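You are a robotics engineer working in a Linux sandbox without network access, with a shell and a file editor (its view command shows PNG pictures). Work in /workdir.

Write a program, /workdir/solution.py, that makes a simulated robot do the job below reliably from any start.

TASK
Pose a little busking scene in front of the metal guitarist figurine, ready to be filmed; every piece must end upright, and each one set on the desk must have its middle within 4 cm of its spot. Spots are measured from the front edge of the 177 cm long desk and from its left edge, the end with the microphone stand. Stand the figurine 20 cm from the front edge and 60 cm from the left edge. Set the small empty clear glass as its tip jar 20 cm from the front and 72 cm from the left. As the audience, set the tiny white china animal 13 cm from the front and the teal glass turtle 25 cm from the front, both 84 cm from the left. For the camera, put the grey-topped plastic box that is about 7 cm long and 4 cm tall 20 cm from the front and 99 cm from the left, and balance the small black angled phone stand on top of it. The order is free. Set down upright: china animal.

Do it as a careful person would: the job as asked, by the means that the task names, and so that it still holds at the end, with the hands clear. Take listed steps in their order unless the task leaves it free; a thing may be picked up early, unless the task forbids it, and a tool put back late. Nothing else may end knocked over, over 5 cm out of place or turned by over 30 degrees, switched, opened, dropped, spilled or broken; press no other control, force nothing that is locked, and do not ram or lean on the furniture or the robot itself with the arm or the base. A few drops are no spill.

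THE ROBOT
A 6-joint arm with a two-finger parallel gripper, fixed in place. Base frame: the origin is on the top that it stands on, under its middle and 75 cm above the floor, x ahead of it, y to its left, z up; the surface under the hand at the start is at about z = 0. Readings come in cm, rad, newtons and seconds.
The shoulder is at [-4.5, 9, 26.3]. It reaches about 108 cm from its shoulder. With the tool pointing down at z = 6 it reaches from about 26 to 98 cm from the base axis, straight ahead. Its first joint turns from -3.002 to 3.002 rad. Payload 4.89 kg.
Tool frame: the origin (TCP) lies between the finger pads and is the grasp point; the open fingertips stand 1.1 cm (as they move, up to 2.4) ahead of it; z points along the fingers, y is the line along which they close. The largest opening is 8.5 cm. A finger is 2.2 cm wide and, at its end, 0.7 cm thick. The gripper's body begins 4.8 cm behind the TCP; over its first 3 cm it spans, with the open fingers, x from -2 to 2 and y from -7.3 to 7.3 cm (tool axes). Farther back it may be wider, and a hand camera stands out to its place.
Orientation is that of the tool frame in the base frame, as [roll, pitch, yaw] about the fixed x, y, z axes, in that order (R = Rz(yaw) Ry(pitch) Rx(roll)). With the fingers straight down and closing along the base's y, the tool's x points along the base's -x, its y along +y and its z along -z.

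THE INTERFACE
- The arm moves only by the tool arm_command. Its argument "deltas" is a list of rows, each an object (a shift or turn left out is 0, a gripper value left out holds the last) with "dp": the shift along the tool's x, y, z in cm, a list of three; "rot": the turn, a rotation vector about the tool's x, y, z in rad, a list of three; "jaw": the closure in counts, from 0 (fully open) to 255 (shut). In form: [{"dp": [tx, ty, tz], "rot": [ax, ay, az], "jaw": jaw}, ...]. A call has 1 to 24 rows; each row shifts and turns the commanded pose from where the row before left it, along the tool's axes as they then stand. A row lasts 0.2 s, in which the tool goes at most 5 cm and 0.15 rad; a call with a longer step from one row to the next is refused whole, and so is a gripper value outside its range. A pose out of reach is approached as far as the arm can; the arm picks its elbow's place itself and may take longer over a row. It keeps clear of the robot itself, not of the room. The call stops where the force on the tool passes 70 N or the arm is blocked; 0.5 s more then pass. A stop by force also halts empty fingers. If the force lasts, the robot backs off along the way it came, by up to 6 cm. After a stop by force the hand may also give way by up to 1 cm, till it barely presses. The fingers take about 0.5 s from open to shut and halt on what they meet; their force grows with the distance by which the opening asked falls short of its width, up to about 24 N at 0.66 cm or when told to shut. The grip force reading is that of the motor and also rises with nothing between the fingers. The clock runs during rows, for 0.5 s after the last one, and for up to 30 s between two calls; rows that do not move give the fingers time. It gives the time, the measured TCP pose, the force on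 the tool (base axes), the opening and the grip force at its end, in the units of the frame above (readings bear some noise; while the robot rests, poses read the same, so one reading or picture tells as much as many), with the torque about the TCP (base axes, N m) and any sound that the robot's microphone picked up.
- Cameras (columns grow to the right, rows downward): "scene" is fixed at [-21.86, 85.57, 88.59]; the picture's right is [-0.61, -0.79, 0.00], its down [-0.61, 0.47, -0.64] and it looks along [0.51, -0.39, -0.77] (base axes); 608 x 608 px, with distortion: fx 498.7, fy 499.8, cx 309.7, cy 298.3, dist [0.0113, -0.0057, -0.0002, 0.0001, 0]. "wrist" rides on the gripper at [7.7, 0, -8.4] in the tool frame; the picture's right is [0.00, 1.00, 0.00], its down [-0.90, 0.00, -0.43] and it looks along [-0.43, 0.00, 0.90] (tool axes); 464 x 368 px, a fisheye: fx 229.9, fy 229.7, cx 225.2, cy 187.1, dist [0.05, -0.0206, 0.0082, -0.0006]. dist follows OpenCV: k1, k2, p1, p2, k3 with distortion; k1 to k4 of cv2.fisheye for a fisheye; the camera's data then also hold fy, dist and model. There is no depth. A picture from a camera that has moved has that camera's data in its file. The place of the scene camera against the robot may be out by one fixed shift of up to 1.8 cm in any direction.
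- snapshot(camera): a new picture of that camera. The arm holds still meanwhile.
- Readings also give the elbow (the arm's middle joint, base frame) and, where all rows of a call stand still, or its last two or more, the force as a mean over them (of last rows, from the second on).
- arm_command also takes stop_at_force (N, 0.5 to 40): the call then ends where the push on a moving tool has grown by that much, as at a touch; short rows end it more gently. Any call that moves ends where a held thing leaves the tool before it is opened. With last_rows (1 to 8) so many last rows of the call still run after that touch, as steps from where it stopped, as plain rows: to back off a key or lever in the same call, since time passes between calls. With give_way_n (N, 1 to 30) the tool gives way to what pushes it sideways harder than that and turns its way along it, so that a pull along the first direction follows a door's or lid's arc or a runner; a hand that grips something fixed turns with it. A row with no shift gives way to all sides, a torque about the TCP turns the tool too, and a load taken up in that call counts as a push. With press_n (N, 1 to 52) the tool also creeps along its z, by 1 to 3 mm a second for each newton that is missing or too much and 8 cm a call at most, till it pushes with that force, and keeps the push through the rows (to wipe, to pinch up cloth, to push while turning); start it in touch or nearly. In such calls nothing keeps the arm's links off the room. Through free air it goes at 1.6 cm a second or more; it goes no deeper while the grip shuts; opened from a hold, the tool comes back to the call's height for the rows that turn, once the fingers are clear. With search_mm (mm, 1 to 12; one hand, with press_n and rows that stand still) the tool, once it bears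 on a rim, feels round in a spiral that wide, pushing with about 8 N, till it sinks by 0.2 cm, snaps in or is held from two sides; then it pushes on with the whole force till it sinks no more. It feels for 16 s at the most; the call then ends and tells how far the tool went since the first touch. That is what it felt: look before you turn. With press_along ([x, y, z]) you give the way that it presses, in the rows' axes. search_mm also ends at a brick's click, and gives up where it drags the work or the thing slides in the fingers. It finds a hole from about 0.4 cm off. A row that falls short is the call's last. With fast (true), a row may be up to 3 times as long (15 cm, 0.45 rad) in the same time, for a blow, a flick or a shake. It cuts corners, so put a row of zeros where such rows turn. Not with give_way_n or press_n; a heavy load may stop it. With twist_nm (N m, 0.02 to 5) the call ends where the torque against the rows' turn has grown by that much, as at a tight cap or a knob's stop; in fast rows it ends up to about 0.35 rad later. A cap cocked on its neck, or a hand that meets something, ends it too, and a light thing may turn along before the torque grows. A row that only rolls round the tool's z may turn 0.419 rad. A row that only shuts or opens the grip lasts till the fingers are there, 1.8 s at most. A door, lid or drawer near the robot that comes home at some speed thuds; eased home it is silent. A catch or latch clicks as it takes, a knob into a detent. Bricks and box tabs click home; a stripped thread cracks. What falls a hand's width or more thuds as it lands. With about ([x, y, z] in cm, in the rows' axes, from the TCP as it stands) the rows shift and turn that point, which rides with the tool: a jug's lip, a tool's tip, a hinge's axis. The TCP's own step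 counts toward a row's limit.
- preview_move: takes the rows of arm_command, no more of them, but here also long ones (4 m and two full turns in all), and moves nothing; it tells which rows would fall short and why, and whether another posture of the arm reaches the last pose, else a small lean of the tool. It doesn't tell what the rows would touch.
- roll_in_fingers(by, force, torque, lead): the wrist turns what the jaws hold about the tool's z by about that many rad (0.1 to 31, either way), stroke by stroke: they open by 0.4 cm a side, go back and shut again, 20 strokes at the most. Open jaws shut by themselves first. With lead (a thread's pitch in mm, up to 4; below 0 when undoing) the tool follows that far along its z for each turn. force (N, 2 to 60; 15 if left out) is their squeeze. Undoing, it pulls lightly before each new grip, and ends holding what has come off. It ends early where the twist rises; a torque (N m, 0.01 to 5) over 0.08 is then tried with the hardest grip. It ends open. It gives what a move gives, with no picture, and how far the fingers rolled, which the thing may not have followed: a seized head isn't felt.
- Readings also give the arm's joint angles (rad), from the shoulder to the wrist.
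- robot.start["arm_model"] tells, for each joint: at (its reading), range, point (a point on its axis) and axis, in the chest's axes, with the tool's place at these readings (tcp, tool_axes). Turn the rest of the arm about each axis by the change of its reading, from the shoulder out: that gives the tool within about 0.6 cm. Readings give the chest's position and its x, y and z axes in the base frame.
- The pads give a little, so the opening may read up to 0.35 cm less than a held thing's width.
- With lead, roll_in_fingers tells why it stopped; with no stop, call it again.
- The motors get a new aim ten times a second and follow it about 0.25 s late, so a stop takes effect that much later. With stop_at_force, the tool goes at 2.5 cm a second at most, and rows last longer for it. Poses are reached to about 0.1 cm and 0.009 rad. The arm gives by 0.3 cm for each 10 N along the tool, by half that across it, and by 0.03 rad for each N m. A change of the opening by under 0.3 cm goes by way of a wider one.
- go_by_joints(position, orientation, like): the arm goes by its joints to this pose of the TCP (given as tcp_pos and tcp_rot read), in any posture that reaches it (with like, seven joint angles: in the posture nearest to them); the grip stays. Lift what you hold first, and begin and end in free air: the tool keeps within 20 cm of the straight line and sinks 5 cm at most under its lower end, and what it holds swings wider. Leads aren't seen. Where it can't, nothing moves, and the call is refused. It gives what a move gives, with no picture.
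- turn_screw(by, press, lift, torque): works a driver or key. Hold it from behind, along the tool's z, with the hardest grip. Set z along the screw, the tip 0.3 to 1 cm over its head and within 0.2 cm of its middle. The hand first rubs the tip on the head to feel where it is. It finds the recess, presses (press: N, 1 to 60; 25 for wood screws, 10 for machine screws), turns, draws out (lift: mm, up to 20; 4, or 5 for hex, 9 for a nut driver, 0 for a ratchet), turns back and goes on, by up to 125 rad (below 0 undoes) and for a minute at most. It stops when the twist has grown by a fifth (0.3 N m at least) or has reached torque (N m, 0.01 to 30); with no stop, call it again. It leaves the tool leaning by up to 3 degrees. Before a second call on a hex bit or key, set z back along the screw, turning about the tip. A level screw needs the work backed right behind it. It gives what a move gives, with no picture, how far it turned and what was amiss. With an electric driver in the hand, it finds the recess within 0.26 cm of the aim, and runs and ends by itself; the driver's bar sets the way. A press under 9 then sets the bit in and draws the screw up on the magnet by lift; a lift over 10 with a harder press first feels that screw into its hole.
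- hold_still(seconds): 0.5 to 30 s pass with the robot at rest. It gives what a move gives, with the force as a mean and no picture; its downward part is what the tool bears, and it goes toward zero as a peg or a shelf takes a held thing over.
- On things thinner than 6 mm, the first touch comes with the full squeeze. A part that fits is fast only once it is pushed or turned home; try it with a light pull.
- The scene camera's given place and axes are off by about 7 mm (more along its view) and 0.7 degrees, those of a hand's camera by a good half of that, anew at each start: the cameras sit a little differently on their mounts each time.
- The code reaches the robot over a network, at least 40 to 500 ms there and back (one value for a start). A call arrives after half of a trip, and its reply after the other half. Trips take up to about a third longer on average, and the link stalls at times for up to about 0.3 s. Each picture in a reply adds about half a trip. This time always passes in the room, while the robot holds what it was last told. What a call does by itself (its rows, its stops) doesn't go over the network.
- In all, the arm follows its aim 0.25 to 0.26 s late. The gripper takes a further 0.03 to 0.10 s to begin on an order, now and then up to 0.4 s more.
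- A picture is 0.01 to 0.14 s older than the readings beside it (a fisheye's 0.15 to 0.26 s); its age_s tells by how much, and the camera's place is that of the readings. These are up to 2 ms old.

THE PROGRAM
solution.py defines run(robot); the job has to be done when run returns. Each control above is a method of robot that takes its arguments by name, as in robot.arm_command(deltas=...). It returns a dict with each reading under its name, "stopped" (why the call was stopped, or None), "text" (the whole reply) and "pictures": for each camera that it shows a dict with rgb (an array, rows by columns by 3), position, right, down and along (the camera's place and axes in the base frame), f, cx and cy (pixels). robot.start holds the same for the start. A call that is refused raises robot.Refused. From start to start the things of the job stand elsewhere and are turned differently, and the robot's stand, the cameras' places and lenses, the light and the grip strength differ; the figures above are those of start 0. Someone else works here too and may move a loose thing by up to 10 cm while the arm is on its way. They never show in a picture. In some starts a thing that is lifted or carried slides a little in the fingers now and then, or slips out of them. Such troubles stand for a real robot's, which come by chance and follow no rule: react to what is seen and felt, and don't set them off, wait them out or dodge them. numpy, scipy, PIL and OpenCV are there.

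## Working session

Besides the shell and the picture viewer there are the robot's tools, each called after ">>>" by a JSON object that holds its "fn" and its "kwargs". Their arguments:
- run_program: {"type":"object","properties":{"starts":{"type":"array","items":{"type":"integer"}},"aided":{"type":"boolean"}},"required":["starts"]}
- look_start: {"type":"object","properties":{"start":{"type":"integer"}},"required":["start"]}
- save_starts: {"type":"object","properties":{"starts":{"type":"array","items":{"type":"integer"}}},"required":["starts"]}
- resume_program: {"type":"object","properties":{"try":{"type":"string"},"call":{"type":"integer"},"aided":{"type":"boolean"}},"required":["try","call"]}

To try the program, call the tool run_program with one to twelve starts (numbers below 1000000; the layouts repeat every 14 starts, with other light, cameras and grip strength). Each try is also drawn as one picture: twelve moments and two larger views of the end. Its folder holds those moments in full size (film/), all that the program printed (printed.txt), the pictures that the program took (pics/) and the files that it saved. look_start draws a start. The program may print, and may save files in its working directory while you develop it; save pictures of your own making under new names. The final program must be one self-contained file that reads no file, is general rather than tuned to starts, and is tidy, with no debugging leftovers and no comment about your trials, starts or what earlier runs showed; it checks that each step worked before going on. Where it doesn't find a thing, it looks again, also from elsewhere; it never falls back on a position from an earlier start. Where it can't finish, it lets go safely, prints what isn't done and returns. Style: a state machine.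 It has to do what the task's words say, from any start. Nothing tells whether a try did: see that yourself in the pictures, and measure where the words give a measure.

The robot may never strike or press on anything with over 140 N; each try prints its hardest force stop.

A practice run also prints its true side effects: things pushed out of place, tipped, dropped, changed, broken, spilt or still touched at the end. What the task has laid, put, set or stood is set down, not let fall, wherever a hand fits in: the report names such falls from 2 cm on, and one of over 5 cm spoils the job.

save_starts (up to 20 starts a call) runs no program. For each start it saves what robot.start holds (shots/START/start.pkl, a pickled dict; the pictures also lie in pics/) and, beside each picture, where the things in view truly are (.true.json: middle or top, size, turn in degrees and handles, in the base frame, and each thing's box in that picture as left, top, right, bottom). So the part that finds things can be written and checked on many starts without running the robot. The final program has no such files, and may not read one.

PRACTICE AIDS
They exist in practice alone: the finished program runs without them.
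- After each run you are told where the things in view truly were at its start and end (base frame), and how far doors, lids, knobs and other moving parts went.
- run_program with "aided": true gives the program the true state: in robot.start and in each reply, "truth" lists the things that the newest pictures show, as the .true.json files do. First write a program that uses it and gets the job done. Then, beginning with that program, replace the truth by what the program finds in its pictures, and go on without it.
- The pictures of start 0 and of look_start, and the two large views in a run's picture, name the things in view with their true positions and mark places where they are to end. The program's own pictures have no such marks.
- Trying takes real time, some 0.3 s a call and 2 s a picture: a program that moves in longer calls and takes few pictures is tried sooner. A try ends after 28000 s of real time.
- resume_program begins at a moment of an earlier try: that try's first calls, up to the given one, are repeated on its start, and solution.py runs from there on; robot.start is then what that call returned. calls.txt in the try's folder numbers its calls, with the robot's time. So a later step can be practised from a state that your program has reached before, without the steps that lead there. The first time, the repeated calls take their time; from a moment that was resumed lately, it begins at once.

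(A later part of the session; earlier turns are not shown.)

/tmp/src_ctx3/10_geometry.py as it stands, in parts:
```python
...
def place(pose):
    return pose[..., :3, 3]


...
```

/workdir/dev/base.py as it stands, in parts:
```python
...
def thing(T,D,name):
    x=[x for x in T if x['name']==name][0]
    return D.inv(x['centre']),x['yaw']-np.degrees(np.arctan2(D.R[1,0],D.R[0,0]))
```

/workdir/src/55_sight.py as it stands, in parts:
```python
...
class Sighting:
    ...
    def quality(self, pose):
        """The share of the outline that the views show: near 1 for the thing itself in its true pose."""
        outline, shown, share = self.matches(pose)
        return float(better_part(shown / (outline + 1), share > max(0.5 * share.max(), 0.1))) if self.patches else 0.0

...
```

```bash
cd /workdir; cat src/55_sight.py src/70_plan.py
```

```text
# ---------------------------------------------------------------- finding things in pictures


def likeness(thing, view, points, cell, desk):
    """How much the view looks like the thing at a grid of points, and whether it shows them."""
    tones, seen = view.sample(view.tones, points)
    tones = tones - desk.astype(np.float32)
    bare = np.float32(seen & (np.linalg.norm(tones[..., 1:], axis=-1) < 0.09))
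    window = (int(13 / cell), int(13 / cell))
    ground = cv2.blur(tones * bare[..., None], window) / (cv2.blur(bare, window)[..., None] + 0.01)
    return np.float32(thing.look(tones - ground, tones)), seen


def better_part(values, counted):
    """The mean of the better two thirds of the counted values, since a thing is often hidden from some views."""
    ranked = -np.sort(np.where(counted, -values, np.inf), axis=0)
    share = np.maximum(np.ceil(counted.sum(0) * 2 / 3), min(len(values), 2))
    taken = np.isfinite(ranked) & (np.arange(len(values)).reshape((-1,) + (1,) * (values.ndim - 1)) < share)
    return np.where(taken, ranked, 0).sum(0) / share


def blob_places(thing, views, desk, low, high, level, cell=0.4):
    """Places on a level where the views agree on patches of the thing's colour and size, with their strengths."""
    xs, ys = np.arange(low[0], high[0], cell), np.arange(low[1], high[1], cell)
    floor, strength = lattice(xs, ys, [level]).reshape(len(xs), len(ys), 3), 0.0
    for height, radius in thing.blobs:
        alike, seen = map(np.array, zip(*[likeness(thing, view, floor + height * Z, cell, desk) for view in views]))
        inner, outer = ([cv2.GaussianBlur(layer, None, size * radius / cell) for layer in alike]
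                        for size in (0.45, 1.3))
        strength += better_part(np.array(inner) - outer, seen) / len(thing.blobs)
    peaks = (strength == ndimage.maximum_filter(strength, int(3 / cell))) & (strength > 0.05)
    return list(zip(strength[peaks], floor[peaks]))


class Patch:
    """A view redrawn round one place, on a square that faces the camera."""

    SIZE = 96

    def __init__(self, view, thing, centre, desk, others):
        self.eye, self.cell = place(view.pose), (2.6 * thing.radius + 3) / self.SIZE
        self.distance, along = np.linalg.norm(centre - self.eye), unit(centre - self.eye)
        right = unit(np.cross(view.pose[:3, 1], along))
        self.axes = np.array([right, np.cross(along, right), along]).T
        offsets = (np.dstack(np.meshgrid(range(self.SIZE), range(self.SIZE))) - self.SIZE / 2) * self.cell
        self.alike, seen = likeness(thing, view, centre + offsets @ self.axes.T[:2], self.cell, desk)
        for other in others:
            if other.height > thing.height or np.linalg.norm(other.centre - self.eye) < self.distance:
                seen &= cv2.dilate(self.drawn(other.parts, other.pose), np.ones((3, 3))) == 0
        self.seen, self.band = np.float32(seen), min(0.3 * thing.radius, 0.6) / self.cell
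        self.cover = cv2.GaussianBlur(self.seen, None, self.band) + 1e-3

    def drawn(self, parts, pose):
        mask = np.zeros((self.SIZE, self.SIZE), np.uint8)
        local = (apply(pose, np.vstack(parts)) - self.eye) @ self.axes
        pixels = local[:, :2] * self.distance / self.cell / np.maximum(local[:, 2:], 2.0) + self.SIZE / 2
        for corners in np.split(np.int32(16 * pixels.clip(-900, 900)), np.cumsum([len(part) for part in parts[:-1]])):
            if len(corners):
                cv2.fillConvexPoly(mask, cv2.convexHull(corners), 1, shift=4)
        return mask

    def match(self, parts, pose):
        """How much of the outline is in sight, how much of that shows, and the seen share of the shape."""
        whole = self.drawn(parts, pose)
        mask = whole * self.seen
        weights = mask - self.seen * cv2.GaussianBlur(mask, None, self.band) / self.cover
        return np.vdot(weights, mask), np.vdot(weights, self.alike), mask.sum() / (whole.sum() + 1.0)


class Sighting:
    """What some views show of a thing at about one place."""

    def __init__(self, thing, views, centre, desk, others):
        self.thing = thing
        near = sorted(views, key=lambda view: np.linalg.norm(place(view.pose) - centre))
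        shown = [view for view in near if view.sample(view.usable, centre[None, None])[1].all() or len(views) == 1]
        self.patches = [Patch(view, thing, centre, desk, others) for view in shown[:8]]

    def matches(self, pose):
        return np.reshape([patch.match(self.thing.face or self.thing.parts, pose) for patch in self.patches], (-1, 3)).T

    def merit(self, pose):
        outline, shown, _ = self.matches(pose)
        return np.sum(shown / np.sqrt(np.maximum(outline, 0) + 5))

    def quality(self, pose):
        """The share of the outline that the views show: near 1 for the thing itself in its true pose."""
        outline, shown, share = self.matches(pose)
        return float(better_part(shown / (outline + 1), share > max(0.5 * share.max(), 0.1))) if self.patches else 0.0

    def fitted(self, pose, freedoms, step=0.6):
        """The best pose near this one, by ever smaller steps; of shifts x, y, z and turns x, y, z only the free."""
        best, moves = self.merit(pose), np.vstack([np.eye(6)[list(freedoms)], -np.eye(6)[list(freedoms)]])
        for _ in range(40):
            before = best
            for move in step * moves:
                centre = apply(pose, [self.thing.heart])[0]
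                trial = shift(centre + move[:3]) @ turn(move[3:], 90 / self.thing.radius) @ shift(-centre) @ pose
                merit = self.merit(trial)
                if merit > best:
                    best, pose = merit, trial
            step = step / 2 if best == before else step
            if step < 0.03:
                break
        return pose

    def best_of(self, turns, centre, freedoms):
        """The best fit that starts from one of these turns, tried about the centre and again about the fitted one."""
        fits = []
        for count in (2, 4):
            poses = shift(centre) @ turns @ shift(-self.thing.heart)
            order = np.argsort([-self.merit(pose) for pose in poses])
            fits += [self.fitted(pose, freedoms) for pose in poses[order[:count]]]
            centre = apply(max(fits, key=self.merit), [self.thing.heart])[0]
        return max(fits, key=self.merit)


def likely_poses(thing, views, desk, others, low, high, levels, may_lie):
    """The thing's likeliest poses within a part of the room, each with its quality, the best first."""
    feet = [foot for level in levels for _, foot in sorted(blob_places(thing, views, desk, low, high, level),
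                                                           key=lambda found: -found[0])[:4]]
    fits = []
    for foot in feet:
        if all(np.linalg.norm(foot - place(other.pose)) > 2.5 for other in others):
            sighting = Sighting(thing, views, foot + thing.heart[2] * Z, desk, others)
            freedoms = [0, 1] + [2] * bool(foot[2] > 10) + [5] * (thing.symmetry > 15)
            pose = sighting.best_of(turn(Z, np.arange(0, thing.symmetry, 20)), foot + thing.heart[2] * Z, freedoms)
            fits.append((sighting.quality(pose), pose, sighting))
    fits.sort(key=lambda fit: -fit[0])
    for index, (_, pose, sighting) in enumerate(fits[:2] if may_lie and fits and fits[0][0] < 0.75 else []):
        turns = (turn(Z, np.arange(0, 360, 20))[:, None] @ thing.rests).reshape(-1, 4, 4)
        lying = sighting.best_of(turns, apply(pose, [thing.heart])[0], range(6))
        hovering = np.abs(apply(lying, thing.corners)[:, 2].min() - levels).min()
        if (lying[2, 2] < 0.9 and hovering < 1.5 and sighting.merit(lying) > 1.06 * sighting.merit(pose)
                and sighting.quality(lying) > 1.2 * SURE):
            fits[index] = (sighting.quality(lying), lying, sighting)
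    return sorted((fit[:2] for fit in fits), key=lambda fit: -fit[0])


# ---------------------------------------------------------------- keeping clear


class Obstacles:
    """Points of the room's surfaces over a level floor, and the ways between them."""

    def __init__(self, arm, points, floor=0.0):
        self.arm, self.floor = arm, floor
        self.tree = cKDTree(points)

    def distance(self, poses, balls, cap):
        """For each pose, how near the balls come to a point; anything beyond the cap counts as the cap."""
        centres, nearest = apply(poses, balls[:, :3]), np.full(poses.shape[:-2], float(cap))
        for radius in np.unique(balls[:, 3]):
            found = self.tree.query(centres[..., balls[:, 3] == radius, :], distance_upper_bound=cap + radius)[0]
            nearest = np.minimum(nearest, found.min(-1) - radius)
        return nearest

    def over_floor(self, poses, balls):
        return (apply(poses, balls[:, :3])[..., 2] - balls[:, 3]).min(-1) - self.floor

    def pushed(self, poses, width, opening):
        """How far the fingers would push what is in their way as they move in to poses close together."""
        near = self.tree.data[self.tree.query_ball_point(place(poses).mean(0), opening / 2 + 3)]
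        x, y, z = np.moveaxis(apply(np.linalg.inv(poses), near), -1, 0)
        hit = (np.abs(x) < 1.1) & (np.abs(y) > width / 2) & (np.abs(y) < opening / 2 + 0.7)
        return np.where(hit, tip_ahead(opening) - z, 0).max(-1, initial=0)

    def clearance(self, poses, balls, cap):
        """The same for the balls and the arm's links together; far below zero where the arm cannot go."""
        _, allowed, links = self.arm.posture(poses)
        found = self.tree.query(links, distance_upper_bound=cap + LINK_RADIUS)[0]
        beside_links = np.minimum(found, links[..., 2]).min(-1) - LINK_RADIUS
        return np.where(allowed, np.minimum(self.distance(poses, balls, cap), beside_links), -9.0)

    def route(self, start, end, balls, margin, detours=True):
        """Straight legs that keep the margin, or near their ends the room that there is; None if there are none."""
        def room(poses):
            return np.minimum(self.clearance(poses, balls, margin), 2 * self.over_floor(poses, balls))

        ends = np.stack([start, end])
        at_ends = np.maximum(room(ends), -0.5) - 0.15

        def leg(a, b):
            poses = self.arm.line(a, b)
            if poses is None:
                return None
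            apart = np.linalg.norm(place(poses)[:, None] - place(ends), axis=-1)
            needed = np.minimum((at_ends + 0.12 * apart).min(1), margin)
            return poses if all(np.all(room(poses[k::3]) >= needed[k::3]) for k in (1, 2, 3)) else None

        def ways_out(pose):
            ways = []
            for back in (0 * Z, -4 * pose[:3, 2], -8 * pose[:3, 2], -6 * Y, -14 * Y):
                first = leg(pose, shift(back) @ pose)
                for rise in (0, 2, 4.5, 8, 12, 18, 26) if first is not None else ():
                    second = leg(first[-1], shift(rise * Z) @ first[-1])
                    if second is None:
                        break
                    ways.append(([first, second], np.linalg.norm(back) + rise + 2 * bool(rise) + 2 * back.any()))
            return ways

        direct = leg(start, end)
        if direct is not None:
            return [direct]
        pairs = sorted(product(ways_out(start), ways_out(end)), key=lambda pair: pair[0][1] + pair[1][1]
                       + np.linalg.norm(place(pair[0][0][1][-1] - pair[1][0][1][-1])))
        for (out, _), (back, _) in pairs[:120] + pairs[120::6]:
            across = leg(out[1][-1], back[1][-1])
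            if across is not None:
                return [poses for poses in (*out, across, back[1][::-1], back[0][::-1])
                        if not np.allclose(poses[0], poses[-1])]
        for heading in range(0, 360, 90) if detours else ():
            hub = tool_pose(OPEN_AIR, heading)
            halves = [self.route(a, b, balls, margin, False) for a, b in ((start, hub), (hub, end))]
            if None not in halves:
                return halves[0] + halves[1]
        return None

    def viewpoints(self, eye, target, balls):
        """Tool poses that put the camera at the eye and the target well in its picture, the handiest first."""
        heading, lean = lattice(range(0, 360, 15), range(-60, 61, 10)).T
        poses = tool_pose(0 * Z, heading, lean)
        poses = shift(eye - poses[:, :3, :3] @ CAMERA_PLACE) @ poses
        off = np.degrees(np.arccos((poses[:, :3, :3] @ BEST_SIGHT @ unit(target - eye)).clip(-1, 1)))
        poses, off = poses[off < 28], off[off < 28]
        room = np.minimum(self.clearance(poses, balls, 5), self.over_floor(poses, balls))
        travel = np.abs(self.arm.posture(poses)[0] - self.arm.posture(self.arm.aim)[0])[:, 3:].sum(1)
        order = np.argsort((off / 12) ** 2 + travel + (5 - room) ** 2)
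        return poses[order[room[order] > 2]]


@dataclass
class Plan:
    """How a thing is taken and where it is put."""
    grasp: np.ndarray           # the tool in the thing's frame
    pick: np.ndarray
    put: np.ndarray
    load: np.ndarray            # the hand and the thing as balls in the tool frame
    width: float
    opening: float

    @staticmethod
    def raised(pose):
        """Drawn back along the fingers till the thing is off its support."""
        return pose @ shift(LIFT / min(pose[2, 2], -0.5) * Z)


def cramped(obstacles, poses, thing, width):
    """The cost of moving the fingers in, closing them and raising the hand at each pose; inf where there is no room."""
    wide, narrow = hand_balls(thing.opening_for(width)), hand_balls(width)
    cost = np.where(obstacles.over_floor(poses, narrow) > 0.03, 0.0, np.inf)
    for back, balls in ((0, wide), (0, narrow), (1.2, wide), (2.5, wide), (4.5, wide), (STANDOFF, wide)):
        padded = balls + np.outer(np.where(balls[:, 2] < -3, 0.4, 0), [0, 0, 0, 1])
        left = np.isfinite(cost)
        room = obstacles.clearance(poses[left] @ shift(-back * Z), padded, 1.6)
        tightness = 10 * np.minimum(room - 0.8, 0) ** 2 + (1.6 - room)
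        cost[left] = np.where(room > -0.35, np.maximum(cost[left], tightness), np.inf)
    x_up, y_up, z_up = poses[:, 2, :3].T
    close = np.flatnonzero(np.isfinite(cost) & (cost > 3))
    if len(close):
        cost[close] += 10 * z_up[close] ** 2 * obstacles.pushed(poses[close], width, thing.opening_for(width))
    return cost + 4 * np.minimum(x_up, 0) ** 2 + 30 * y_up ** 2 + 2 * (1 + z_up)


def plans_for(thing, goals, goal_costs, at_pick, at_put):
    """Ways to take the thing and put it at one of the goals, the roomiest first."""
    body = thinned(thing.points, 0.8)
    body = np.c_[body, np.full(len(body), 0.2)]
    room = at_put.distance(shift(LIFT * Z) @ goals, body, 1.5)
    goals, goal_costs = goals[room > 0.3], (goal_costs + 5 * (1.5 - room) ** 2)[room > 0.3]
    goals, goal_costs = goals[np.argsort(goal_costs)[:100]], np.sort(goal_costs)[:100]
    if len(goals) == 0:
        return
    picks, widths, costs = thing.grasps()
    grasps = np.linalg.inv(thing.pose) @ picks
    for width in np.unique(widths):
        same = np.flatnonzero(widths == width)
        puts = goals[0] @ grasps[same]
        costs[same] += cramped(at_pick, picks[same], thing, width) + 30 * puts[:, 2, 1] ** 2
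        costs[same[at_put.over_floor(puts, hand_balls(width)) < 0.03]] = np.inf
    order, options = np.argsort(costs)[:np.isfinite(costs).sum()], []
    for index in order[:16].tolist() + order[16:400:12].tolist():
        puts = goals @ grasps[index]
        if options and costs[index] > min(options)[0] + 2:
            break
        rolled = np.abs(at_put.arm.posture(puts)[0] - at_put.arm.posture(picks[index])[0])[:, 5]
        totals = costs[index] + goal_costs + cramped(at_put, puts, thing, widths[index]) + 0.3 * rolled
        options += [(totals[best], index, best) for best in np.argsort(totals)[:3] if np.isfinite(totals[best])]
    for _, index, best in sorted(options)[:8]:
        grasp, width = grasps[index], widths[index]
        load = np.vstack([hand_balls(width), np.c_[apply(np.linalg.inv(grasp), body[:, :3]), body[:, 3]]])
        yield Plan(grasp, picks[index], goals[best] @ grasp, load, width, thing.opening_for(width))
```

```bash
cd /workdir; cat src/80_scene.py; cat dev/log.py; cat build.sh ev.sh
```

```text
# ---------------------------------------------------------------- what is known of the room


class Scene:
    """The pictures so far, the room's surfaces and the places of the things."""

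    def __init__(self, arm):
        self.arm, self.things = arm, things_of_the_job()
        self.views, self.mount, self.surfaces = [], np.eye(4), np.empty((0, 3))
        self.desk = None

    def named(self, name):
        return next(thing for thing in self.things if thing.name == name)

    def known(self, but=None):
        return [thing for thing in self.things if thing.pose is not None and thing is not but]

    def picture(self):
        shown = self.arm.robot.snapshot(camera="wrist")["pictures"]["wrist"]
        self.views.append(View(shown, self.arm.frame @ self.arm.pose, self.arm.opening))
        self.pose_views()
        return self.views[-1]

    def pose_views(self):
        for view in self.views:
            view.pose = np.linalg.inv(self.arm.frame) @ view.reported @ self.mount

    def calibrate(self):
        self.mount = mount_error(self.views[:40])
        self.pose_views()

    def adopt_frame(self, frame):
        self.arm.adopt_frame(frame)
        self.pose_views()

    def front_frame(self, under_hand):
        """A frame with x along the desk's front edge, which is the long edge near the robot's stand."""
        base = self.arm.base
        self.desk = desk_tone(self.views, base, under_hand)
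        normal, distance, length = longest_edge(
            self.views, self.desk, under_hand - 100, under_hand + 100, np.arange(0, 360, 0.5), base, (3, 30))
        return shift(base + distance * normal) @ turn(Z, heading_of(normal) + 90) if length > 30 else None

    def corner_frame(self):
        """The frame of the desk's front left corner, from the frame of its front edge."""
        base = self.arm.base
        self.desk = desk_tone(self.views, base, base * X - 100 * X + 10 * Y)
        normal, distance, length = longest_edge(
            self.views, self.desk, (-DESK_LENGTH, -8), (0, 8), np.arange(267, 273, 0.1), base, (3, 30), 0.25)
        _, left, depth = longest_edge(
            self.views, self.desk, (-DESK_LENGTH, 1), (0, 26), [heading_of(normal) - 90], base, (40, DESK_LENGTH), 0.25)
        frame = shift(base + distance * normal) @ turn(Z, heading_of(normal) + 90) @ shift(-left * X)
        return frame if length > 30 and depth > 8 else None

    def scan(self, views, nearest, cell, wanted):
        """Maps a part of the room anew, all but the things whose places are known."""
        points = scanned_surfaces([view.without(self.known()) for view in views], nearest, cell,
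                                  lambda found: wanted(found) & (found[:, 2] > 0.9))
        self.surfaces = np.vstack([self.surfaces[~wanted(self.surfaces)], points[points[:, 2] > 1.3]])

    def drop_specks(self, thing):
        """Stereo makes up small specks beside a thing that has been painted out."""
        raised = self.surfaces[:, 2] > thing.support + 0.8
        near = np.flatnonzero(raised & (cKDTree(thing.surface).query(self.surfaces)[0] < 3))
        counts = cKDTree(self.surfaces[raised]).query_ball_point(self.surfaces[near], 1.5, return_length=True)
        self.surfaces = np.delete(self.surfaces, near[counts < 45], 0)

    @property
    def shelf(self):
        """The height at which most of the raised surfaces lie."""
        return np.argmax(np.bincount(np.rint(self.surfaces[self.surfaces[:, 2] > 18, 2]).astype(int), minlength=1))

    def tall_parts(self):
        """What stands well above the shelf, such as a plain screen, is taken to go on upward unseen."""
        tall = thinned(self.surfaces[self.surfaces[:, 2] > self.shelf + 8.5], 1.0)
        tall = tall[cKDTree(tall).query(tall, 5)[0][:, -1] < 2.2]
        return thinned(np.vstack([tall + rise * Z for rise in range(1, 32)]), 1.0)

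    def obstacles(self, but=None, floor=0.0):
        """All that the hand must avoid; a floor stands in for the mapped surfaces up to its height."""
        points = [self.surfaces[self.surfaces[:, 2] > floor + 0.8], self.tall_parts()]
        if floor > 10:
            low = points[0][points[0][:, 2] < floor + 4]
            points += [low[low[:, 2] > floor + 0.8 + drop] - drop * Z for drop in np.arange(0.5, 3.2, 0.5)]
        points += [apply(thing.last_pose if thing.pose is None else thing.pose, thing.points) for thing in self.things
                   if thing is not but and not (thing.pose is None and thing.last_pose is None)]
        return Obstacles(self.arm, np.vstack(points), floor)

    def lose(self, thing, pose=None):
        thing.last_pose = thing.pose if pose is None else pose
        thing.pose, thing.studied = None, False

    def find(self, thing, views, near=None, reach=0.0):
        """Looks for a thing within reach of a place, or else all over the desk and the shelf."""
        low, high, levels = (20, 0), (self.arm.base[0] - 8, 90 if thing.shelved else 55), [0]
        if near is not None:
            low, high = near[:2] - reach, near[:2] + reach
        if thing.shelved and (near is None or near[2] > 10):
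            levels = [self.shelf + 0.6] + [0] * (near is None)
        box = self.named("box")
        if thing.name == "phone stand" and box.upright and near is not None:
            levels.append(box.height)
        fits = likely_poses(thing, views, self.desk, self.known(thing), low, high, levels,
                            near is not None and thing.topples)
        if fits and fits[0][0] > SURE:
            thing.pose = fits[0][1]
        elif thing.pose is not None:
            self.lose(thing)

    def unchanged(self, view, target=None, held=None):
        """Whether all that a picture shows near the hand is where it was. What is not has to be found anew.

        Glare and shade can hide a thing from one picture, so only the first two misses of each thing count."""
        gone = []
        for thing in self.known(held):
            sighting = Sighting(thing, [view], thing.centre, self.desk, self.known(thing))
            if np.linalg.norm(thing.centre - place(view.pose)) > 32 or sighting.matches(thing.pose)[2, 0] < 0.5:
                continue
            pose = sighting.fitted(thing.pose, (0, 1), 0.3)
            if sighting.quality(pose) < thing.glimpse or np.linalg.norm(place(pose - thing.pose)) > 0.7:
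                thing.alarms += 1
                gone += [thing] * (thing.alarms <= 2)
            elif thing is target and sighting.quality(pose) > 0.6:
                thing.pose = pose
        for thing in gone:
            self.lose(thing)
        return not gone

    def is_placed(self, thing):
        if not thing.upright:
            return False
        if thing.name == "phone stand":
            box = self.named("box")
            return (self.is_placed(box) and abs(thing.support - box.height) < 1
                    and np.linalg.norm((thing.centre - box.centre)[:2]) < 1.8)
        return thing.support < 1 and np.linalg.norm(thing.centre[:2] - thing.spot) < 2.8

    def goals(self, thing):
        """Poses in which the thing would count as placed, and their costs."""
        if thing.name == "phone stand":
            return self.named("box").pose @ shift(self.named("box").height * Z) @ turn(Z, [0, 180]), np.zeros(2)
        offsets = np.vstack([0 * Z, toward(np.arange(0, 360, 60)), 2 * toward(np.arange(30, 390, 60))])
        return self.resting(thing, np.eye(4), offsets + (*thing.spot, 0), 2 * np.linalg.norm(offsets, axis=1), 10)

    def parking(self, thing):
        """Poses on the desk away from all spots, standing or lying as the thing now does, and their costs."""
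        places = lattice(np.arange(44, 112, 4), np.arange(8, 40, 4), [0])
        places = places[cKDTree([other.spot for other in self.things]).query(places[:, :2])[0] > 10]
        room = self.obstacles(thing).distance(shift(places + 5 * Z), np.zeros((1, 4)), 12)
        return self.resting(thing, thing.pose, places, 0.05 * np.linalg.norm(places - thing.centre, axis=1) - room, 45)

    @staticmethod
    def resting(thing, pose, places, costs, step):
        """The thing, tilted as in the pose, with its middle over each place and turned every way."""
        middle, lowest = apply(pose, [thing.middle])[0], apply(pose, thing.corners)[:, 2].min()
        turned = turn(Z, np.arange(0, 360, step)) @ shift((-middle[0], -middle[1], -lowest)) @ pose
        return (shift(places)[:, None] @ turned).reshape(-1, 4, 4), np.repeat(costs, len(turned))



# ======== dev logging
import pickle, time, sys, traceback
NAMES={'guitarist figurine':'guitarist figurine','small glass':'glass','project box':'box','phone stand':'phone stand','teal glass turtle':'turtle','small china animal':'china animal'}
LOG=dict(views=[],events=[],maps=[]); TRUE={}; RAW={}; CTX=dict(state='',job=None)
def truth_frame(T):
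    x=[x for x in T if x['name']=='desk front strip'][0]
    return shift([*x['top'][:2],0])@turn(Z,x['yaw'])@shift([-87,-14.5,0])
def note(*a):
    j=CTX['job']; s='%6.1f %5.0f %-9s '%(j.arm.reading['time'],time.process_time(),CTX['state'])+' '.join(str(np.round(x,2)) if isinstance(x,(np.ndarray,float)) else str(x) for x in a)
    LOG['events'].append(s); open('events.txt','a').write(s+'\n')
def take_truth(T):
    for x in T or []:
        if x['name'] not in NAMES and 'centre' in x and x['name'] in RAW and np.linalg.norm(np.subtract(x['centre'],RAW[x['name']]['centre']))>.4 and CTX['job']: note('OTHER-MOVED',x['name'],place(np.linalg.inv(LOG['F'])@shift(RAW[x['name']]['centre'])),place(np.linalg.inv(LOG['F'])@shift(x['centre'])))
        RAW[x['name']]=x
        n=NAMES.get(x['name'])
        if n:
            p=shift([*x['centre'][:2],x['foot_top_z'][0]])@turn(Z,x['yaw'])
            if n=='guitarist figurine': p=p@shift([-1.38,.05,0])@turn(Z,23.5)
            if n=='turtle': p=p@shift([-1.1,0,0])
            j=CTX['job']
            if n in TRUE and j and np.linalg.norm(place(p-TRUE[n][0]))>.4 and not (j.thing is not None and j.thing.name==n and j.grip is not None):
                Fi=np.linalg.inv(LOG['F']); note('TRUE-MOVED',n,place(Fi@TRUE[n][0]),place(Fi@p),'tilt',x['tilt'])
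            TRUE[n]=(p,x['tilt'])
class Spy:
    def __init__(s,r): s.r=r; s.start=r.start; s.Refused=r.Refused
    def preview_move(s,**k):
        try: o=s.r.preview_move(**k)
        except s.Refused as e: note('preview refused',str(e)[:100]); raise
        if 'would fall short' in o: note('preview short',o['would fall short'][-130:])
        return o
    def hold_still(s,**k): return s.r.hold_still(**k)
    def arm_command(s,**k):
        o=s.r.arm_command(**k); take_truth(o.get('truth'))
        if o['stopped']: note('stopped',o['stopped'][:70],place(np.linalg.inv(CTX['job'].arm.frame)@shift(o['tcp_pos'])),o['wrist_force'],o['opening'])
        for key in o:
            if key.startswith('out of reach'): note('SHORT',o[key][:120])
        if 'jaw' in k['deltas'][-1]: note('jaw',k['deltas'][-1]['jaw'],o['opening'],o['gripper_force'],o['wrist_force'])
        return o
    def snapshot(s,**k):
        o=s.r.snapshot(**k); take_truth(o.get('truth')); j=CTX['job']; pic=dict(o['pictures']['wrist']); pic['rgb']=cv2.imencode('.png',np.asarray(pic['rgb']))[1]
        LOG['views'].append(dict(pic=pic,tool=j.arm.frame@j.arm.pose,opening=j.arm.opening,state=CTX['state'],thing=j.thing and j.thing.name,true=dict(TRUE),
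            shown=[NAMES[x['name']] for x in o.get('truth') or [] if x['name'] in NAMES],belief={t.name:j.arm.frame@t.pose for t in j.scene.known()},frame=j.arm.frame,time=j.arm.reading['time']))
        return o
def wrap(name):
    f=getattr(Job,name)
    def g(self):
        CTX['state']=name
        try: r=f(self)
        except Trouble as e: note('TROUBLE',e); raise
        t=self.thing; extra=[]
        if name in('survey','study'): LOG['maps'].append((name,self.arm.frame,self.scene.surfaces.astype(np.float32)))
        if name=='reach' and r is State.APPROACH:
            p=self.plan; G=p.pick; note('plan pick',place(G),'z',G[:3,2],'x',G[:3,0],'inobj',place(p.grasp),'put',place(p.put),'z',p.put[:3,2])
        if t is not None and t.pose is not None and t.name in TRUE and name in('reach','approach','study','search','release'):
            T=np.linalg.inv(self.arm.frame)@TRUE[t.name][0]; extra=['err',place(t.pose-T),'yaw',(heading_of(t.pose[:3,0])-heading_of(T[:3,0])+180)%360-180,'tilt',TRUE[t.name][1]]
        if name in('grasp','lift','carry','set_down') and self.plan: extra=['open',self.arm.opening,'F',self.arm.reading['wrist_force'],'at',place(self.arm.pose-(self.plan.pick if name in('grasp','lift') else self.plan.put)),'tilt',TRUE.get(t.name,(0,0))[1]]
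        if name!='choose': note('->',r.name,t and t.name,*extra)
        return r
    setattr(Job,name,g)
for _s in State:
    if _s is not State.DONE: wrap(_s.name.lower())
_lp=likely_poses
def likely_poses(thing,views,*a):
    r=_lp(thing,views,*a); note('find',thing.name,len(views),' | '.join('%.2f (%.1f,%.1f,%.1f)%s'%(q,*place(p),'' if p[2,2]>.95 else ' LYING') for q,p in r[:3])); return r
_un=Scene.unchanged
def _unchanged(self,view,target=None,held=None):
    out=[]
    for t in self.known():
        s=Sighting(t,[view],t.centre,self.desk,self.known(t))
        if np.linalg.norm(t.centre-place(view.pose))<32 and s.matches(t.pose)[2,0]>.5:
            p=s.fitted(t.pose,(0,1),.3); out.append('%s%s %.2f/%.2f'%('*'*(t is held),t.name[:5],s.quality(p),np.linalg.norm(place(p-t.pose))))
    r=_un(self,view,target,held); note('check',r,', '.join(out)); return r
Scene.unchanged=_unchanged
_cf=Scene.corner_frame
def _corner(self):
    f=_cf(self)
    if f is not None and 'F' in LOG: E=np.linalg.inv(LOG['F'])@self.arm.frame@f; note('frame',apply(E,[[60,20,0],[99,20,0]])[:,:2].ravel(),self.desk)
    return f
Scene.corner_frame=_corner
def run(robot):
    if robot.start.get('truth'): LOG['F']=truth_frame(robot.start['truth']); take_truth(robot.start['truth'])
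    LOG['start']={k:v for k,v in robot.start.items() if k not in('pictures','text')}
    job=CTX['job']=Job(Spy(robot))
    try: job.run()
    finally:
        LOG['frame']=job.arm.frame; LOG['mount']=job.scene.mount; pickle.dump(LOG,open('log.pkl','wb'))
#!/bin/bash
# ./build.sh [dev files...]  -> solution.py
cd /workdir; cat src/*.py > solution.py; for f in "$@"; do cat dev/$f.py >> solution.py; done; python3 -m py_compile solution.py && wc -l solution.py
#!/bin/bash
# ./ev.sh run from to [pattern]
awk -v a=${2:-0} -v b=${3:-99999} '$1>=a && $1<=b' /workdir/runs/$1/events.txt | grep -v "jack plug\|-> GRASP\|-> CARRY\|-> RELEASE\|recover ->\|recover   ->\|-> CHOOSE.*tilt [0-3]$\|-> APPROACH\| jaw \|set_down  stopped" | grep -E "${4:-.}" | sed 's/array//g; s/guitarist //; s/china //; s/phone //; s/  */ /g; s/stopped in row/row/; s/the force on the tool changed by as much as was ask[ed]*/touch/; s/\[ /[/g; s/ \]/]/g; s/ F \[[^]]*\]//; s/inobj \[[^]]*\] //' | cut -c1-150
```

```bash
cd /workdir; awk '($1>=895 && $1<=1010)||($1>=1190&&$1<=1205)' runs/018_start17/events.txt | cut -c1-210 | sed 's/  */ /g' | grep -v "find\|check" | head -70
```

```text
 900.4 60 reach plan pick [84.04 13.06 2.73] z [-0.42 -0.06 -0.91] x [ 0.9 0.13 -0.42] inobj [0.29 1.68 2.42] put [82.7 11.91 2.42] z [ 0.7 0.59 -0.4 ]
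 900.4 60 reach -> APPROACH china animal err [-1.3 -0.23 1.28] yaw -1.05 tilt 90
 904.3 60 approach -> GRASP china animal err [-1.3 -0.23 1.28] yaw -1.05 tilt 90
 907.0 60 grasp jaw 191.26 2.11 0.7 [-1.1, 0.4, 0.8]
 908.2 60 grasp jaw 201.64 1.81 1.2 [0.1, -1.0, 1.5]
 909.2 60 grasp jaw 212.02 1.66 5.3 [-0.8, 1.0, 2.4]
 910.3 60 grasp jaw 150.94 3.52 0.0 [-0.4, -0.3, -0.2]
 914.8 60 grasp TROUBLE the fingers did not close on the china animal as they should
 914.8 60 recover -> CHOOSE china animal
 914.8 60 search jaw 0.0 8.53 0.1 [-0.3, 0.3, 0.1]
 933.0 63 search -> CHOOSE china animal err [-1.2 -0.72 1.17] yaw -1.28 tilt 90
 962.1 71 study -> CHOOSE china animal err [-1.14 -0.77 1.18] yaw -0.02 tilt 90
 962.1 84 reach jaw 171.91 2.77 0.0 [0.3, 0.0, -0.2]
 987.3 84 reach plan pick [83.69 13.5 2.73] z [-0.22 -0.14 -0.97] x [ 0.81 0.53 -0.26] inobj [-0.13 1.72 2.84] put [84.43 11.33 2.84] z [-0.05 0.96 -0.28]
 987.3 84 reach -> APPROACH china animal err [-1.18 -0.77 1.18] yaw -0.02 tilt 90
 991.2 84 approach -> GRASP china animal err [-1.18 -0.77 1.18] yaw -0.02 tilt 90
 994.0 84 grasp TRUE-MOVED china animal [82.3 13. -0.2] [81.9 12.6 -0.2] tilt 90
 994.0 84 grasp jaw 212.02 1.67 4.5 [0.4, 0.2, 2.4]
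 995.4 84 grasp jaw 222.39 1.39 6.4 [-0.1, -1.4, 4.4]
 996.3 84 grasp -> LIFT china animal open 1.39 F [-0.1, -1.4, 4.4] at [ 0.07 -0.03 0.23] tilt 93
 996.3 84 lift stopped stopped in row 3: the held thing left the tool; the commanded pose is [83.8 13.63 3.17] [0.3, 0.1, -1.0] 1.0
 997.4 84 lift jaw 171.91 2.74 0.0 [-0.1, -0.7, 0.6]
1001.4 84 lift TROUBLE the china animal did not come up with the hand
1001.4 84 recover -> CHOOSE china animal
1001.4 84 search jaw 0.0 8.52 0.1 [0.3, -0.5, -0.2]
1192.4 163 approach -> GRASP china animal err [-0.86 -1.24 1.23] yaw -0.46 tilt 90
1195.3 163 grasp TRUE-MOVED china animal [81.8 12.7 -0.2] [81.6 12.3 -0.2] tilt 91
1195.3 163 grasp jaw 226.84 1.45 11.2 [0.1, -0.2, 3.8]
1197.2 163 grasp -> LIFT china animal open 1.45 F [0.1, -0.2, 3.8] at [-0.01 0.1 0.04] tilt 91
1197.2 163 lift stopped stopped in row 3: the held thing left the tool; the commanded pose is [83.57 13.58 3.13] [-0.2, -0.3, 0.2] 0.9
1198.5 163 lift jaw 186.82 2.3 0.2 [-0.8, 0.0, 0.3]
1202.1 163 lift TROUBLE the china animal did not come up with the hand
1202.1 163 recover -> CHOOSE china animal
1202.1 163 search jaw 0.0 8.54 0.0 [0.1, -0.2, 0.1]
```

```bash
cd /workdir; python3 - <<'E'
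import re
p='src/80_scene.py'; s=open(p).read()
s=s.replace("""            if sighting.quality(pose) < thing.glimpse or np.linalg.norm(place(pose - thing.pose)) > 0.7:
""","""            leeway = 0.7 if thing is target else 1.5
            if sighting.quality(pose) < thing.glimpse or np.linalg.norm(place(pose - thing.pose)) > leeway:
""")
open(p,'w').write(s)
E
./build.sh log
```

```text
1583 solution.py
```

>>> {"fn": "run_program", "kwargs": {"starts": [3,4,10,5], "aided": true}}

```text
start 3: the program ran to its end; ended at 476 s after 222 calls; force stops 0; side effects: none; picture: runs/019_start3/film.png
truly, at the start (base frame, cm): guitarist figurine middle [9.7, 65.8, 8.9], turned -172.0 degrees; desk front strip top [0.5, 50.0, 0.0], turned -90.0 degrees; small glass middle [9.6, 46.4, 1.8], turned -78.0 degrees; small china animal middle [59.0, 77.0, 26.7], turned -90.0 degrees; project box middle [18.5, 36.8, 2.1], turned -1.0 degrees; phone stand middle [19.8, 48.3, 3.3], turned -141.0 degrees; teal glass turtle middle [61.5, 53.8, 26.8], turned -78.0 degrees
truly, at the end (base frame, cm): guitarist figurine middle [5.5, 76.3, 8.9], turned -165.0 degrees; desk front strip top [0.5, 50.0, 0.0], turned -90.0 degrees; small glass middle [5.9, 64.1, 1.8], turned -68.0 degrees; small china animal middle [-0.7, 52.2, 1.3], turned 116.0 degrees; project box middle [6.2, 37.5, 2.1], turned 20.0 degrees; phone stand middle [6.0, 37.4, 7.4], turned -160.0 degrees; teal glass turtle middle [11.4, 51.9, 2.6], turned -50.0 degrees; jack plug middle [21.1, 69.2, 0.5], turned -91.0 degrees; plush toy middle [23.2, 82.8, 2.1]; patch cable middle [25.7, 75.3, 0.3]; mute button middle [19.6, 91.5, 3.1], slid to -0.0 (shut 0.0, open 0.3); mute box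 middle [20.1, 92.4, 1.4], turned -74.0 degrees; jack plug middle [34.0, 75.3, 0.5], turned -25.0 degrees; red wire middle [31.3, 56.2, 1.2]; left control key middle [31.5, 51.5, 2.5], slid to -0.0 (shut 0.0, open 0.4); wire connector middle [34.1, 79.8, 0.2], turned -95.0 degrees
truly, parts that move: mute button slides from 0 (shut) to 3 (open) mm: -0 at the start, -0 to -0 on the way, -0 at the end; microphone turns from -25 (shut) to 25 (open) degrees: 0 at the start, 0 to 0 on the way, 0 at the end; head thumb screw turns from 0 (shut) to 180 (open) degrees: 0 at the start, 0 to 0 on the way, 0 at the end; left control key slides from 0 (shut) to 4 (open) mm: -0 at the start, -0 to -0 on the way, -0 at the end; system key slides from 0 (shut) to 4 (open) mm: -0 at the start, -0 to -0 on the way, -0 at the end; left shift key slides from 0 (shut) to 4 (open) mm: -0 at the start, -0 to -0 on the way, -0 at the end; left alt key slides from 0 (shut) to 4 (open) mm: -0 at the start, -0 to -0 on the way, -0 at the end; caps lock key slides from 0 (shut) to 4 (open) mm: -0 at the start, -0 to -0 on the way, -0 at the end
the scene is set

start 4: the program ran to its end; ended at 529 s after 226 calls; force stops 0; side effects: none; picture: runs/019_start4/film.png
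truly, at the start (base frame, cm): guitarist figurine middle [10.2, 66.0, 8.9], turned 125.0 degrees; desk front strip top [0.5, 50.0, 0.0], turned -90.0 degrees; small glass middle [13.4, 46.5, 1.8], turned -71.0 degrees; small china animal middle [59.0, 77.0, 26.7], turned -90.0 degrees; project box middle [18.1, 37.7, 2.1], turned 128.0 degrees; phone stand middle [22.0, 49.0, 3.3], turned -90.0 degrees; teal glass turtle middle [61.5, 53.8, 26.8], turned -78.0 degrees; baseball middle [60.3, 40.4, 27.9], turned -30.0 degrees; orange lip balm middle [58.9, 45.9, 26.6], turned 22.0 degrees; finned heat sink middle [58.6, 46.0, 25.0], turned -90.0 degrees; dark wooden turtle middle [66.7, 44.8, 27.2], turned 96.0 degrees; monitor power button middle [62.8, 58.5, 33.1], slid to -0.0 (shut 0.0, open 0.2); rubber ring middle [64.5, 13.0, 24.5], turned -90.0 degrees; grey eraser middle [57.0, 59.9, 24.7], turned -84.0 degrees
truly, at the end (base frame, cm): guitarist figurine middle [5.5, 76.4, 8.9], turned 126.0 degrees; desk front strip top [0.5, 50.0, 0.0], turned -90.0 degrees; small glass middle [5.8, 64.0, 1.8], turned -61.0 degrees; small china animal middle [-1.0, 52.0, 1.3], turned 109.0 degrees; project box middle [5.9, 37.1, 2.1], turned 150.0 degrees; phone stand middle [5.7, 37.0, 7.4], turned -31.0 degrees; teal glass turtle middle [11.1, 51.8, 2.6], turned -49.0 degrees; jack plug middle [21.1, 69.2, 0.5], turned -91.0 degrees; plush toy middle [23.2, 82.8, 2.1]; patch cable middle [25.7, 75.3, 0.3]; mute button middle [19.6, 91.5, 3.1], slid to -0.0 (shut 0.0, open 0.3); mute box middle [20.1, 92.4, 1.4], turned -74.0 degrees; jack plug middle [34.0, 75.3, 0.5], turned -25.0 degrees; red wire middle [31.3, 56.2, 1.2]; left control key middle [31.5, 51.5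, 2.5], slid to -0.0 (shut 0.0, open 0.4); wire connector middle [34.1, 79.8, 0.2], turned -95.0 degrees
truly, parts that move: monitor power button slides from 0 (shut) to 2 (open) mm: -0 at the start, -0 to -0 on the way, -0 at the end; mute button slides from 0 (shut) to 3 (open) mm: -0 at the start, -0 to -0 on the way, -0 at the end; microphone turns from -25 (shut) to 25 (open) degrees: 0 at the start, 0 to 0 on the way, 0 at the end; head thumb screw turns from 0 (shut) to 180 (open) degrees: 0 at the start, 0 to 0 on the way, 0 at the end; left control key slides from 0 (shut) to 4 (open) mm: -0 at the start, -0 to -0 on the way, -0 at the end; system key slides from 0 (shut) to 4 (open) mm: -0 at the start, -0 to -0 on the way, -0 at the end; left shift key slides from 0 (shut) to 4 (open) mm: -0 at the start, -0 to -0 on the way, -0 at the end; left alt key slides from 0 (shut) to 4 (open) mm: -0 at the start, -0 to -0 on the way, -0 at the end
the scene is set

start 10: the program ran to its end; ended at 414 s after 214 calls; force stops 0; side effects: none; picture: runs/019_start10/film.png
truly, at the start (base frame, cm): guitarist figurine middle [12.1, 66.7, 8.9], turned 104.0 degrees; desk front strip top [0.5, 50.0, 0.0], turned -90.0 degrees; small glass middle [2.4, 49.8, 1.8], turned 41.0 degrees; small china animal middle [58.3, 86.5, 26.7], turned -19.0 degrees; project box middle [18.6, 36.9, 2.1], turned 170.0 degrees; phone stand middle [22.7, 43.5, 3.3], turned -12.0 degrees; teal glass turtle middle [61.5, 53.8, 26.8], turned -78.0 degrees
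truly, at the end (base frame, cm): guitarist figurine middle [6.0, 76.8, 8.9], turned 106.0 degrees; desk front strip top [0.5, 50.0, 0.0], turned -90.0 degrees; small glass middle [5.9, 64.0, 1.8], turned 41.0 degrees; small china animal middle [-0.9, 52.3, 1.3], turned 19.0 degrees; project box middle [5.8, 37.2, 2.1], turned -170.0 degrees; phone stand middle [5.8, 37.2, 7.4], turned 10.0 degrees; teal glass turtle middle [11.2, 51.8, 2.6], turned -50.0 degrees; jack plug middle [21.1, 69.2, 0.5], turned -91.0 degrees; plush toy middle [23.2, 82.8, 2.1]; patch cable middle [25.7, 75.3, 0.3]; mute button middle [19.6, 91.5, 3.1], slid to -0.0 (shut 0.0, open 0.3); mute box middle [20.1, 92.4, 1.4], turned -74.0 degrees; jack plug middle [34.0, 75.3, 0.5], turned -25.0 degrees; red wire middle [31.3, 56.2, 1.2]; left control key middle [31.5, 51.5, 2.5], slid to -0.0 (shut 0.0, open 0.4); wire connector middle [34.1, 79.8, 0.2], turned -95.0 degrees
truly, parts that move: mute button slides from 0 (shut) to 3 (open) mm: -0 at the start, -0 to -0 on the way, -0 at the end; microphone turns from -25 (shut) to 25 (open) degrees: 0 at the start, 0 to 0 on the way, 0 at the end; head thumb screw turns from 0 (shut) to 180 (open) degrees: 0 at the start, 0 to 0 on the way, 0 at the end; left control key slides from 0 (shut) to 4 (open) mm: -0 at the start, -0 to -0 on the way, -0 at the end; system key slides from 0 (shut) to 4 (open) mm: -0 at the start, -0 to -0 on the way, -0 at the end; left shift key slides from 0 (shut) to 4 (open) mm: -0 at the start, -0 to -0 on the way, -0 at the end; left alt key slides from 0 (shut) to 4 (open) mm: -0 at the start, -0 to -0 on the way, -0 at the end; caps lock key slides from 0 (shut) to 4 (open) mm: -0 at the start, -0 to -0 on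 the way, -0 at the end
the scene is set

start 5: the program ran to its end; ended at 533 s after 220 calls; force stops 0; side effects: none; picture: runs/019_start5/film.png
truly, at the start (base frame, cm): guitarist figurine middle [12.9, 56.2, 8.9], turned 25.0 degrees; desk front strip top [0.5, 50.0, 0.0], turned -90.0 degrees; small glass middle [9.9, 44.5, 1.8], turned 74.0 degrees; small china animal middle [59.0, 77.0, 26.7], turned -90.0 degrees; project box middle [20.0, 36.0, 2.1], turned -90.0 degrees; phone stand middle [23.3, 43.8, 3.3], turned -128.0 degrees; teal glass turtle middle [61.5, 53.8, 26.8], turned -78.0 degrees
truly, at the end (base frame, cm): guitarist figurine middle [6.4, 76.3, 8.9], turned 36.0 degrees; desk front strip top [0.5, 50.0, 0.0], turned -90.0 degrees; small glass middle [5.9, 64.1, 1.8], turned 84.0 degrees; small china animal middle [-1.2, 52.1, 1.3], turned -17.0 degrees; project box middle [6.0, 37.0, 2.1], turned -69.0 degrees; phone stand middle [5.9, 36.9, 7.4], turned -74.0 degrees; teal glass turtle middle [11.1, 51.8, 2.6], turned -50.0 degrees; jack plug middle [21.1, 69.2, 0.5], turned -91.0 degrees; patch cable middle [25.7, 75.3, 0.3]; plush toy middle [23.2, 82.8, 2.1]; jack plug middle [34.0, 75.3, 0.5], turned -25.0 degrees; mute button middle [19.6, 91.5, 3.1], slid to -0.0 (shut 0.0, open 0.3); red wire middle [31.3, 56.2, 1.2]; small speaker middle [33.3, 56.2, 0.8], turned -104.0 degrees; left control key middle [31.5, 51.5, 2.5], slid to -0.0 (shut 0.0, open 0.4); mute box middle [20.1, 92.4, 1.4], turned -74.0 degrees
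truly, parts that move: mute button slides from 0 (shut) to 3 (open) mm: -0 at the start, -0 to -0 on the way, -0 at the end; microphone turns from -25 (shut) to 25 (open) degrees: 0 at the start, 0 to 0 on the way, 0 at the end; head thumb screw turns from 0 (shut) to 180 (open) degrees: 0 at the start, 0 to 0 on the way, 0 at the end; microphone pole slides from 0 (shut) to 60 (open) mm: -0 at the start, -0 to -0 on the way, -0 at the end; left control key slides from 0 (shut) to 4 (open) mm: -0 at the start, -0 to -0 on the way, -0 at the end; system key slides from 0 (shut) to 4 (open) mm: -0 at the start, -0 to -0 on the way, -0 at the end; left shift key slides from 0 (shut) to 4 (open) mm: -0 at the start, -0 to -0 on the way, -0 at the end; left alt key slides from 0 (shut) to 4 (open) mm: -0 at the start, -0 to -0 on the way, -0 at the end
the scene is set
```

```bash
cd /workdir; for s in 3 4 10 5; do echo == $s; ./ev.sh 019_start$s 0 9999 "TROUBLE|MOVED|check False|stopped|frame|preview|SHORT" ; done; ./ev.sh 019_start4 | head -80
```

```text
== 3
 43.7 4 find_left frame [60.75 20.01 99.75 20.01] [4.84 0.21 -0.07]
== 4
 55.9 5 find_left frame [60.93 19.86 99.93 19.86] [4.77 0.17 -0.07]
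== 10
 34.2 4 find_left frame [60.81 19.93 99.81 19.93] [4.82 0.15 -0.02]
== 5
 50.8 5 find_left frame [60.82 20. 99.82 19.93] [4.84 0.15 0.]
 387.0 88 study OTHER-MOVED orange lip balm [91.1 72.9 26.6] [91.3 72.4 26.6]
 21.7 2 find_front -> FIND_LEFT None
 55.9 5 find_left frame [60.93 19.86 99.93 19.86] [4.77 0.17 -0.07]
 55.9 5 find_left -> SURVEY None
 109.5 12 survey find box 20 0.82 (98.4,32.2,0.0) | 0.36 (40.9,37.6,0.0) | 0.34 (37.7,45.4,0.0)
 109.5 15 survey find stand 20 0.67 (87.1,36.0,0.0) | 0.36 (35.4,56.1,0.0) | 0.30 (43.5,33.5,0.0)
 109.5 18 survey find figurine 20 0.58 (71.2,25.0,0.0) | 0.22 (61.4,55.1,0.0)
 109.5 18 survey find glass 20 0.75 (89.6,27.5,0.0) | 0.23 (115.1,31.3,0.0) | 0.18 (116.4,34.7,0.0)
 109.5 48 survey find turtle 20 0.71 (81.2,75.1,24.3) | 0.22 (52.3,66.7,0.0) | 0.12 (117.6,13.3,24.9)
 109.5 59 survey find animal 20 0.78 (59.3,72.9,25.5) | 0.42 (79.8,47.8,0.0) | 0.41 (50.7,82.3,0.0)
 109.5 59 survey -> CHOOSE None
 145.4 63 reach check True guita 0.63/0.04
 145.4 63 reach plan pick [71. 24.85 16.91] z [0. 0. -1.] x [-0.02 -1. -0.] put [60.42 20.33 16.91] z [0. 0. -1.]
 148.9 63 approach check True guita 0.62/0.15
 156.5 63 grasp -> LIFT figurine open 2.76 at [0.07 -0.01 -0.09] tilt 0
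 161.7 63 carry check True *guita 0.51/0.08
 161.7 63 carry -> SET_DOWN figurine open 2.76 at [0.11 -0.07 1.56] tilt 0
 170.2 63 release check True guita 0.65/0.27
 178.5 65 reach check True box 0.91/0.04, glass 0.77/0.04
 178.5 65 reach plan pick [89.67 27.5 3.17] z [-0. 0. -1.] x [0.97 -0.26 -0.] put [72. 20. 3.17] z [-0. 0. -1.]
 182.2 65 approach check True box 0.91/0.04, glass 0.74/0.15
 188.4 65 grasp -> LIFT glass open 4.71 at [0. 0.04 -0.02] tilt 0
 194.5 65 carry check True *glass 0.68/0.04
 194.5 65 carry -> SET_DOWN glass open 4.71 at [-0.04 -0.09 1.51] tilt 0
 202.9 65 release check True 0.65/0.17, glass 0.84/0.15
 209.1 65 reach check True box 0.88/0.00
 209.1 65 reach plan pick [98.17 32. 3.71] z [0.2 0.16 -0.97] x [0.76 0.6 0.26] put [98.85 19.74 3.71] z [0.13 0.22 -0.97]
 212.5 66 approach check True box 0.82/0.00
 219.1 66 grasp -> LIFT box open 4.73 at [0.07 -0.11 0.16] tilt 0
 224.5 66 carry check True *box 0.74/0.11, 0.71/0.35
 224.5 66 carry -> SET_DOWN box open 4.73 at [-0.25 -0.41 1.57] tilt 0
 232.6 66 release check True box 0.93/0.12, 0.67/0.19
 239.4 67 reach check True box 0.84/0.14, 0.74/0.12
 239.4 67 reach plan pick [86.58 35.97 4.17] z [-0. -0. -1.] x [1. 0.05 -0.] put [98.66 19.37 8.27] z [-0. -0. -1.]
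 242.6 67 approach check True box 0.85/0.21, 0.73/0.00
 250.2 67 grasp -> LIFT stand open 4.05 at [-0.08 0.04 0.11] tilt 0
 260.0 67 carry check True *0.66/0.30
 260.0 67 carry -> SET_DOWN stand open 4.0 at [0.03 -0.03 1.68] tilt 2
 268.2 67 release check True 0.71/0.29
 302.0 77 study find turtle 7 0.76 (81.2,75.2,24.1)
 341.6 91 reach check True turtl 0.71/0.11
 341.6 91 reach plan pick [82.24 75.52 26.22] z [-0.63 -0.13 -0.77] x [-0.75 -0.16 0.64] put [84.3 25.25 2.07] z [-0.49 -0.41 -0.77]
 344.1 91 approach check True turtl 0.71/0.04, 0.71/0.25
 353.2 91 grasp -> LIFT turtle open 7.03 at [-0.05 -0.03 0.02] tilt 0
 370.4 92 carry check True glass 0.78/0.12, *turtl 0.82/0.07
 370.4 92 carry -> SET_DOWN turtle open 6.93 at [0.97 0.72 1.51] tilt 3
 379.0 92 release check True 0.69/0.30, guita 0.55/0.39, glass 0.77/0.19, turtl 0.83/0.17
 420.3 106 study find animal 7 0.83 (59.2,73.0,25.4) | 0.39 (61.5,77.3,25.1) | 0.38 (66.3,69.9,24.8)
 467.9 126 reach check True 0.80/0.04
 467.9 126 reach plan pick [60.23 72.32 28.39] z [-0.69 0.33 -0.64] x [-0.58 0.28 0.77] put [82.79 13.11 2.97] z [0.76 0.08 -0.64]
 472.2 126 approach check True 0.72/0.04
 476.9 126 grasp -> LIFT animal open 1.38 at [-0.05 0. -0.05] tilt 10
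 500.3 126 carry check True 0.52/0.54, turtl 0.78/0.21
 500.3 126 carry -> SET_DOWN animal open 1.38 at [-2.05 -0.28 1.41] tilt 9
 509.2 126 release check True 0.49/0.43, turtl 0.79/0.12, 0.78/0.04
 528.6 128 review find box 4 0.83 (99.0,19.9,0.0) | 0.82 (99.0,19.9,0.0)
 528.6 128 review find stand 4 0.51 (99.2,19.6,4.1)
 528.6 129 review find figurine 4 0.61 (60.7,20.2,0.0)
 528.6 129 review find glass 4 0.78 (72.1,19.9,0.0)
 528.6 129 review find turtle 4 0.77 (83.4,24.5,0.0)
 528.6 130 review find animal 4 0.77 (84.0,13.1,0.0)
 528.6 130 review -> CHOOSE animal
 528.6 130 finish -> DONE animal
```

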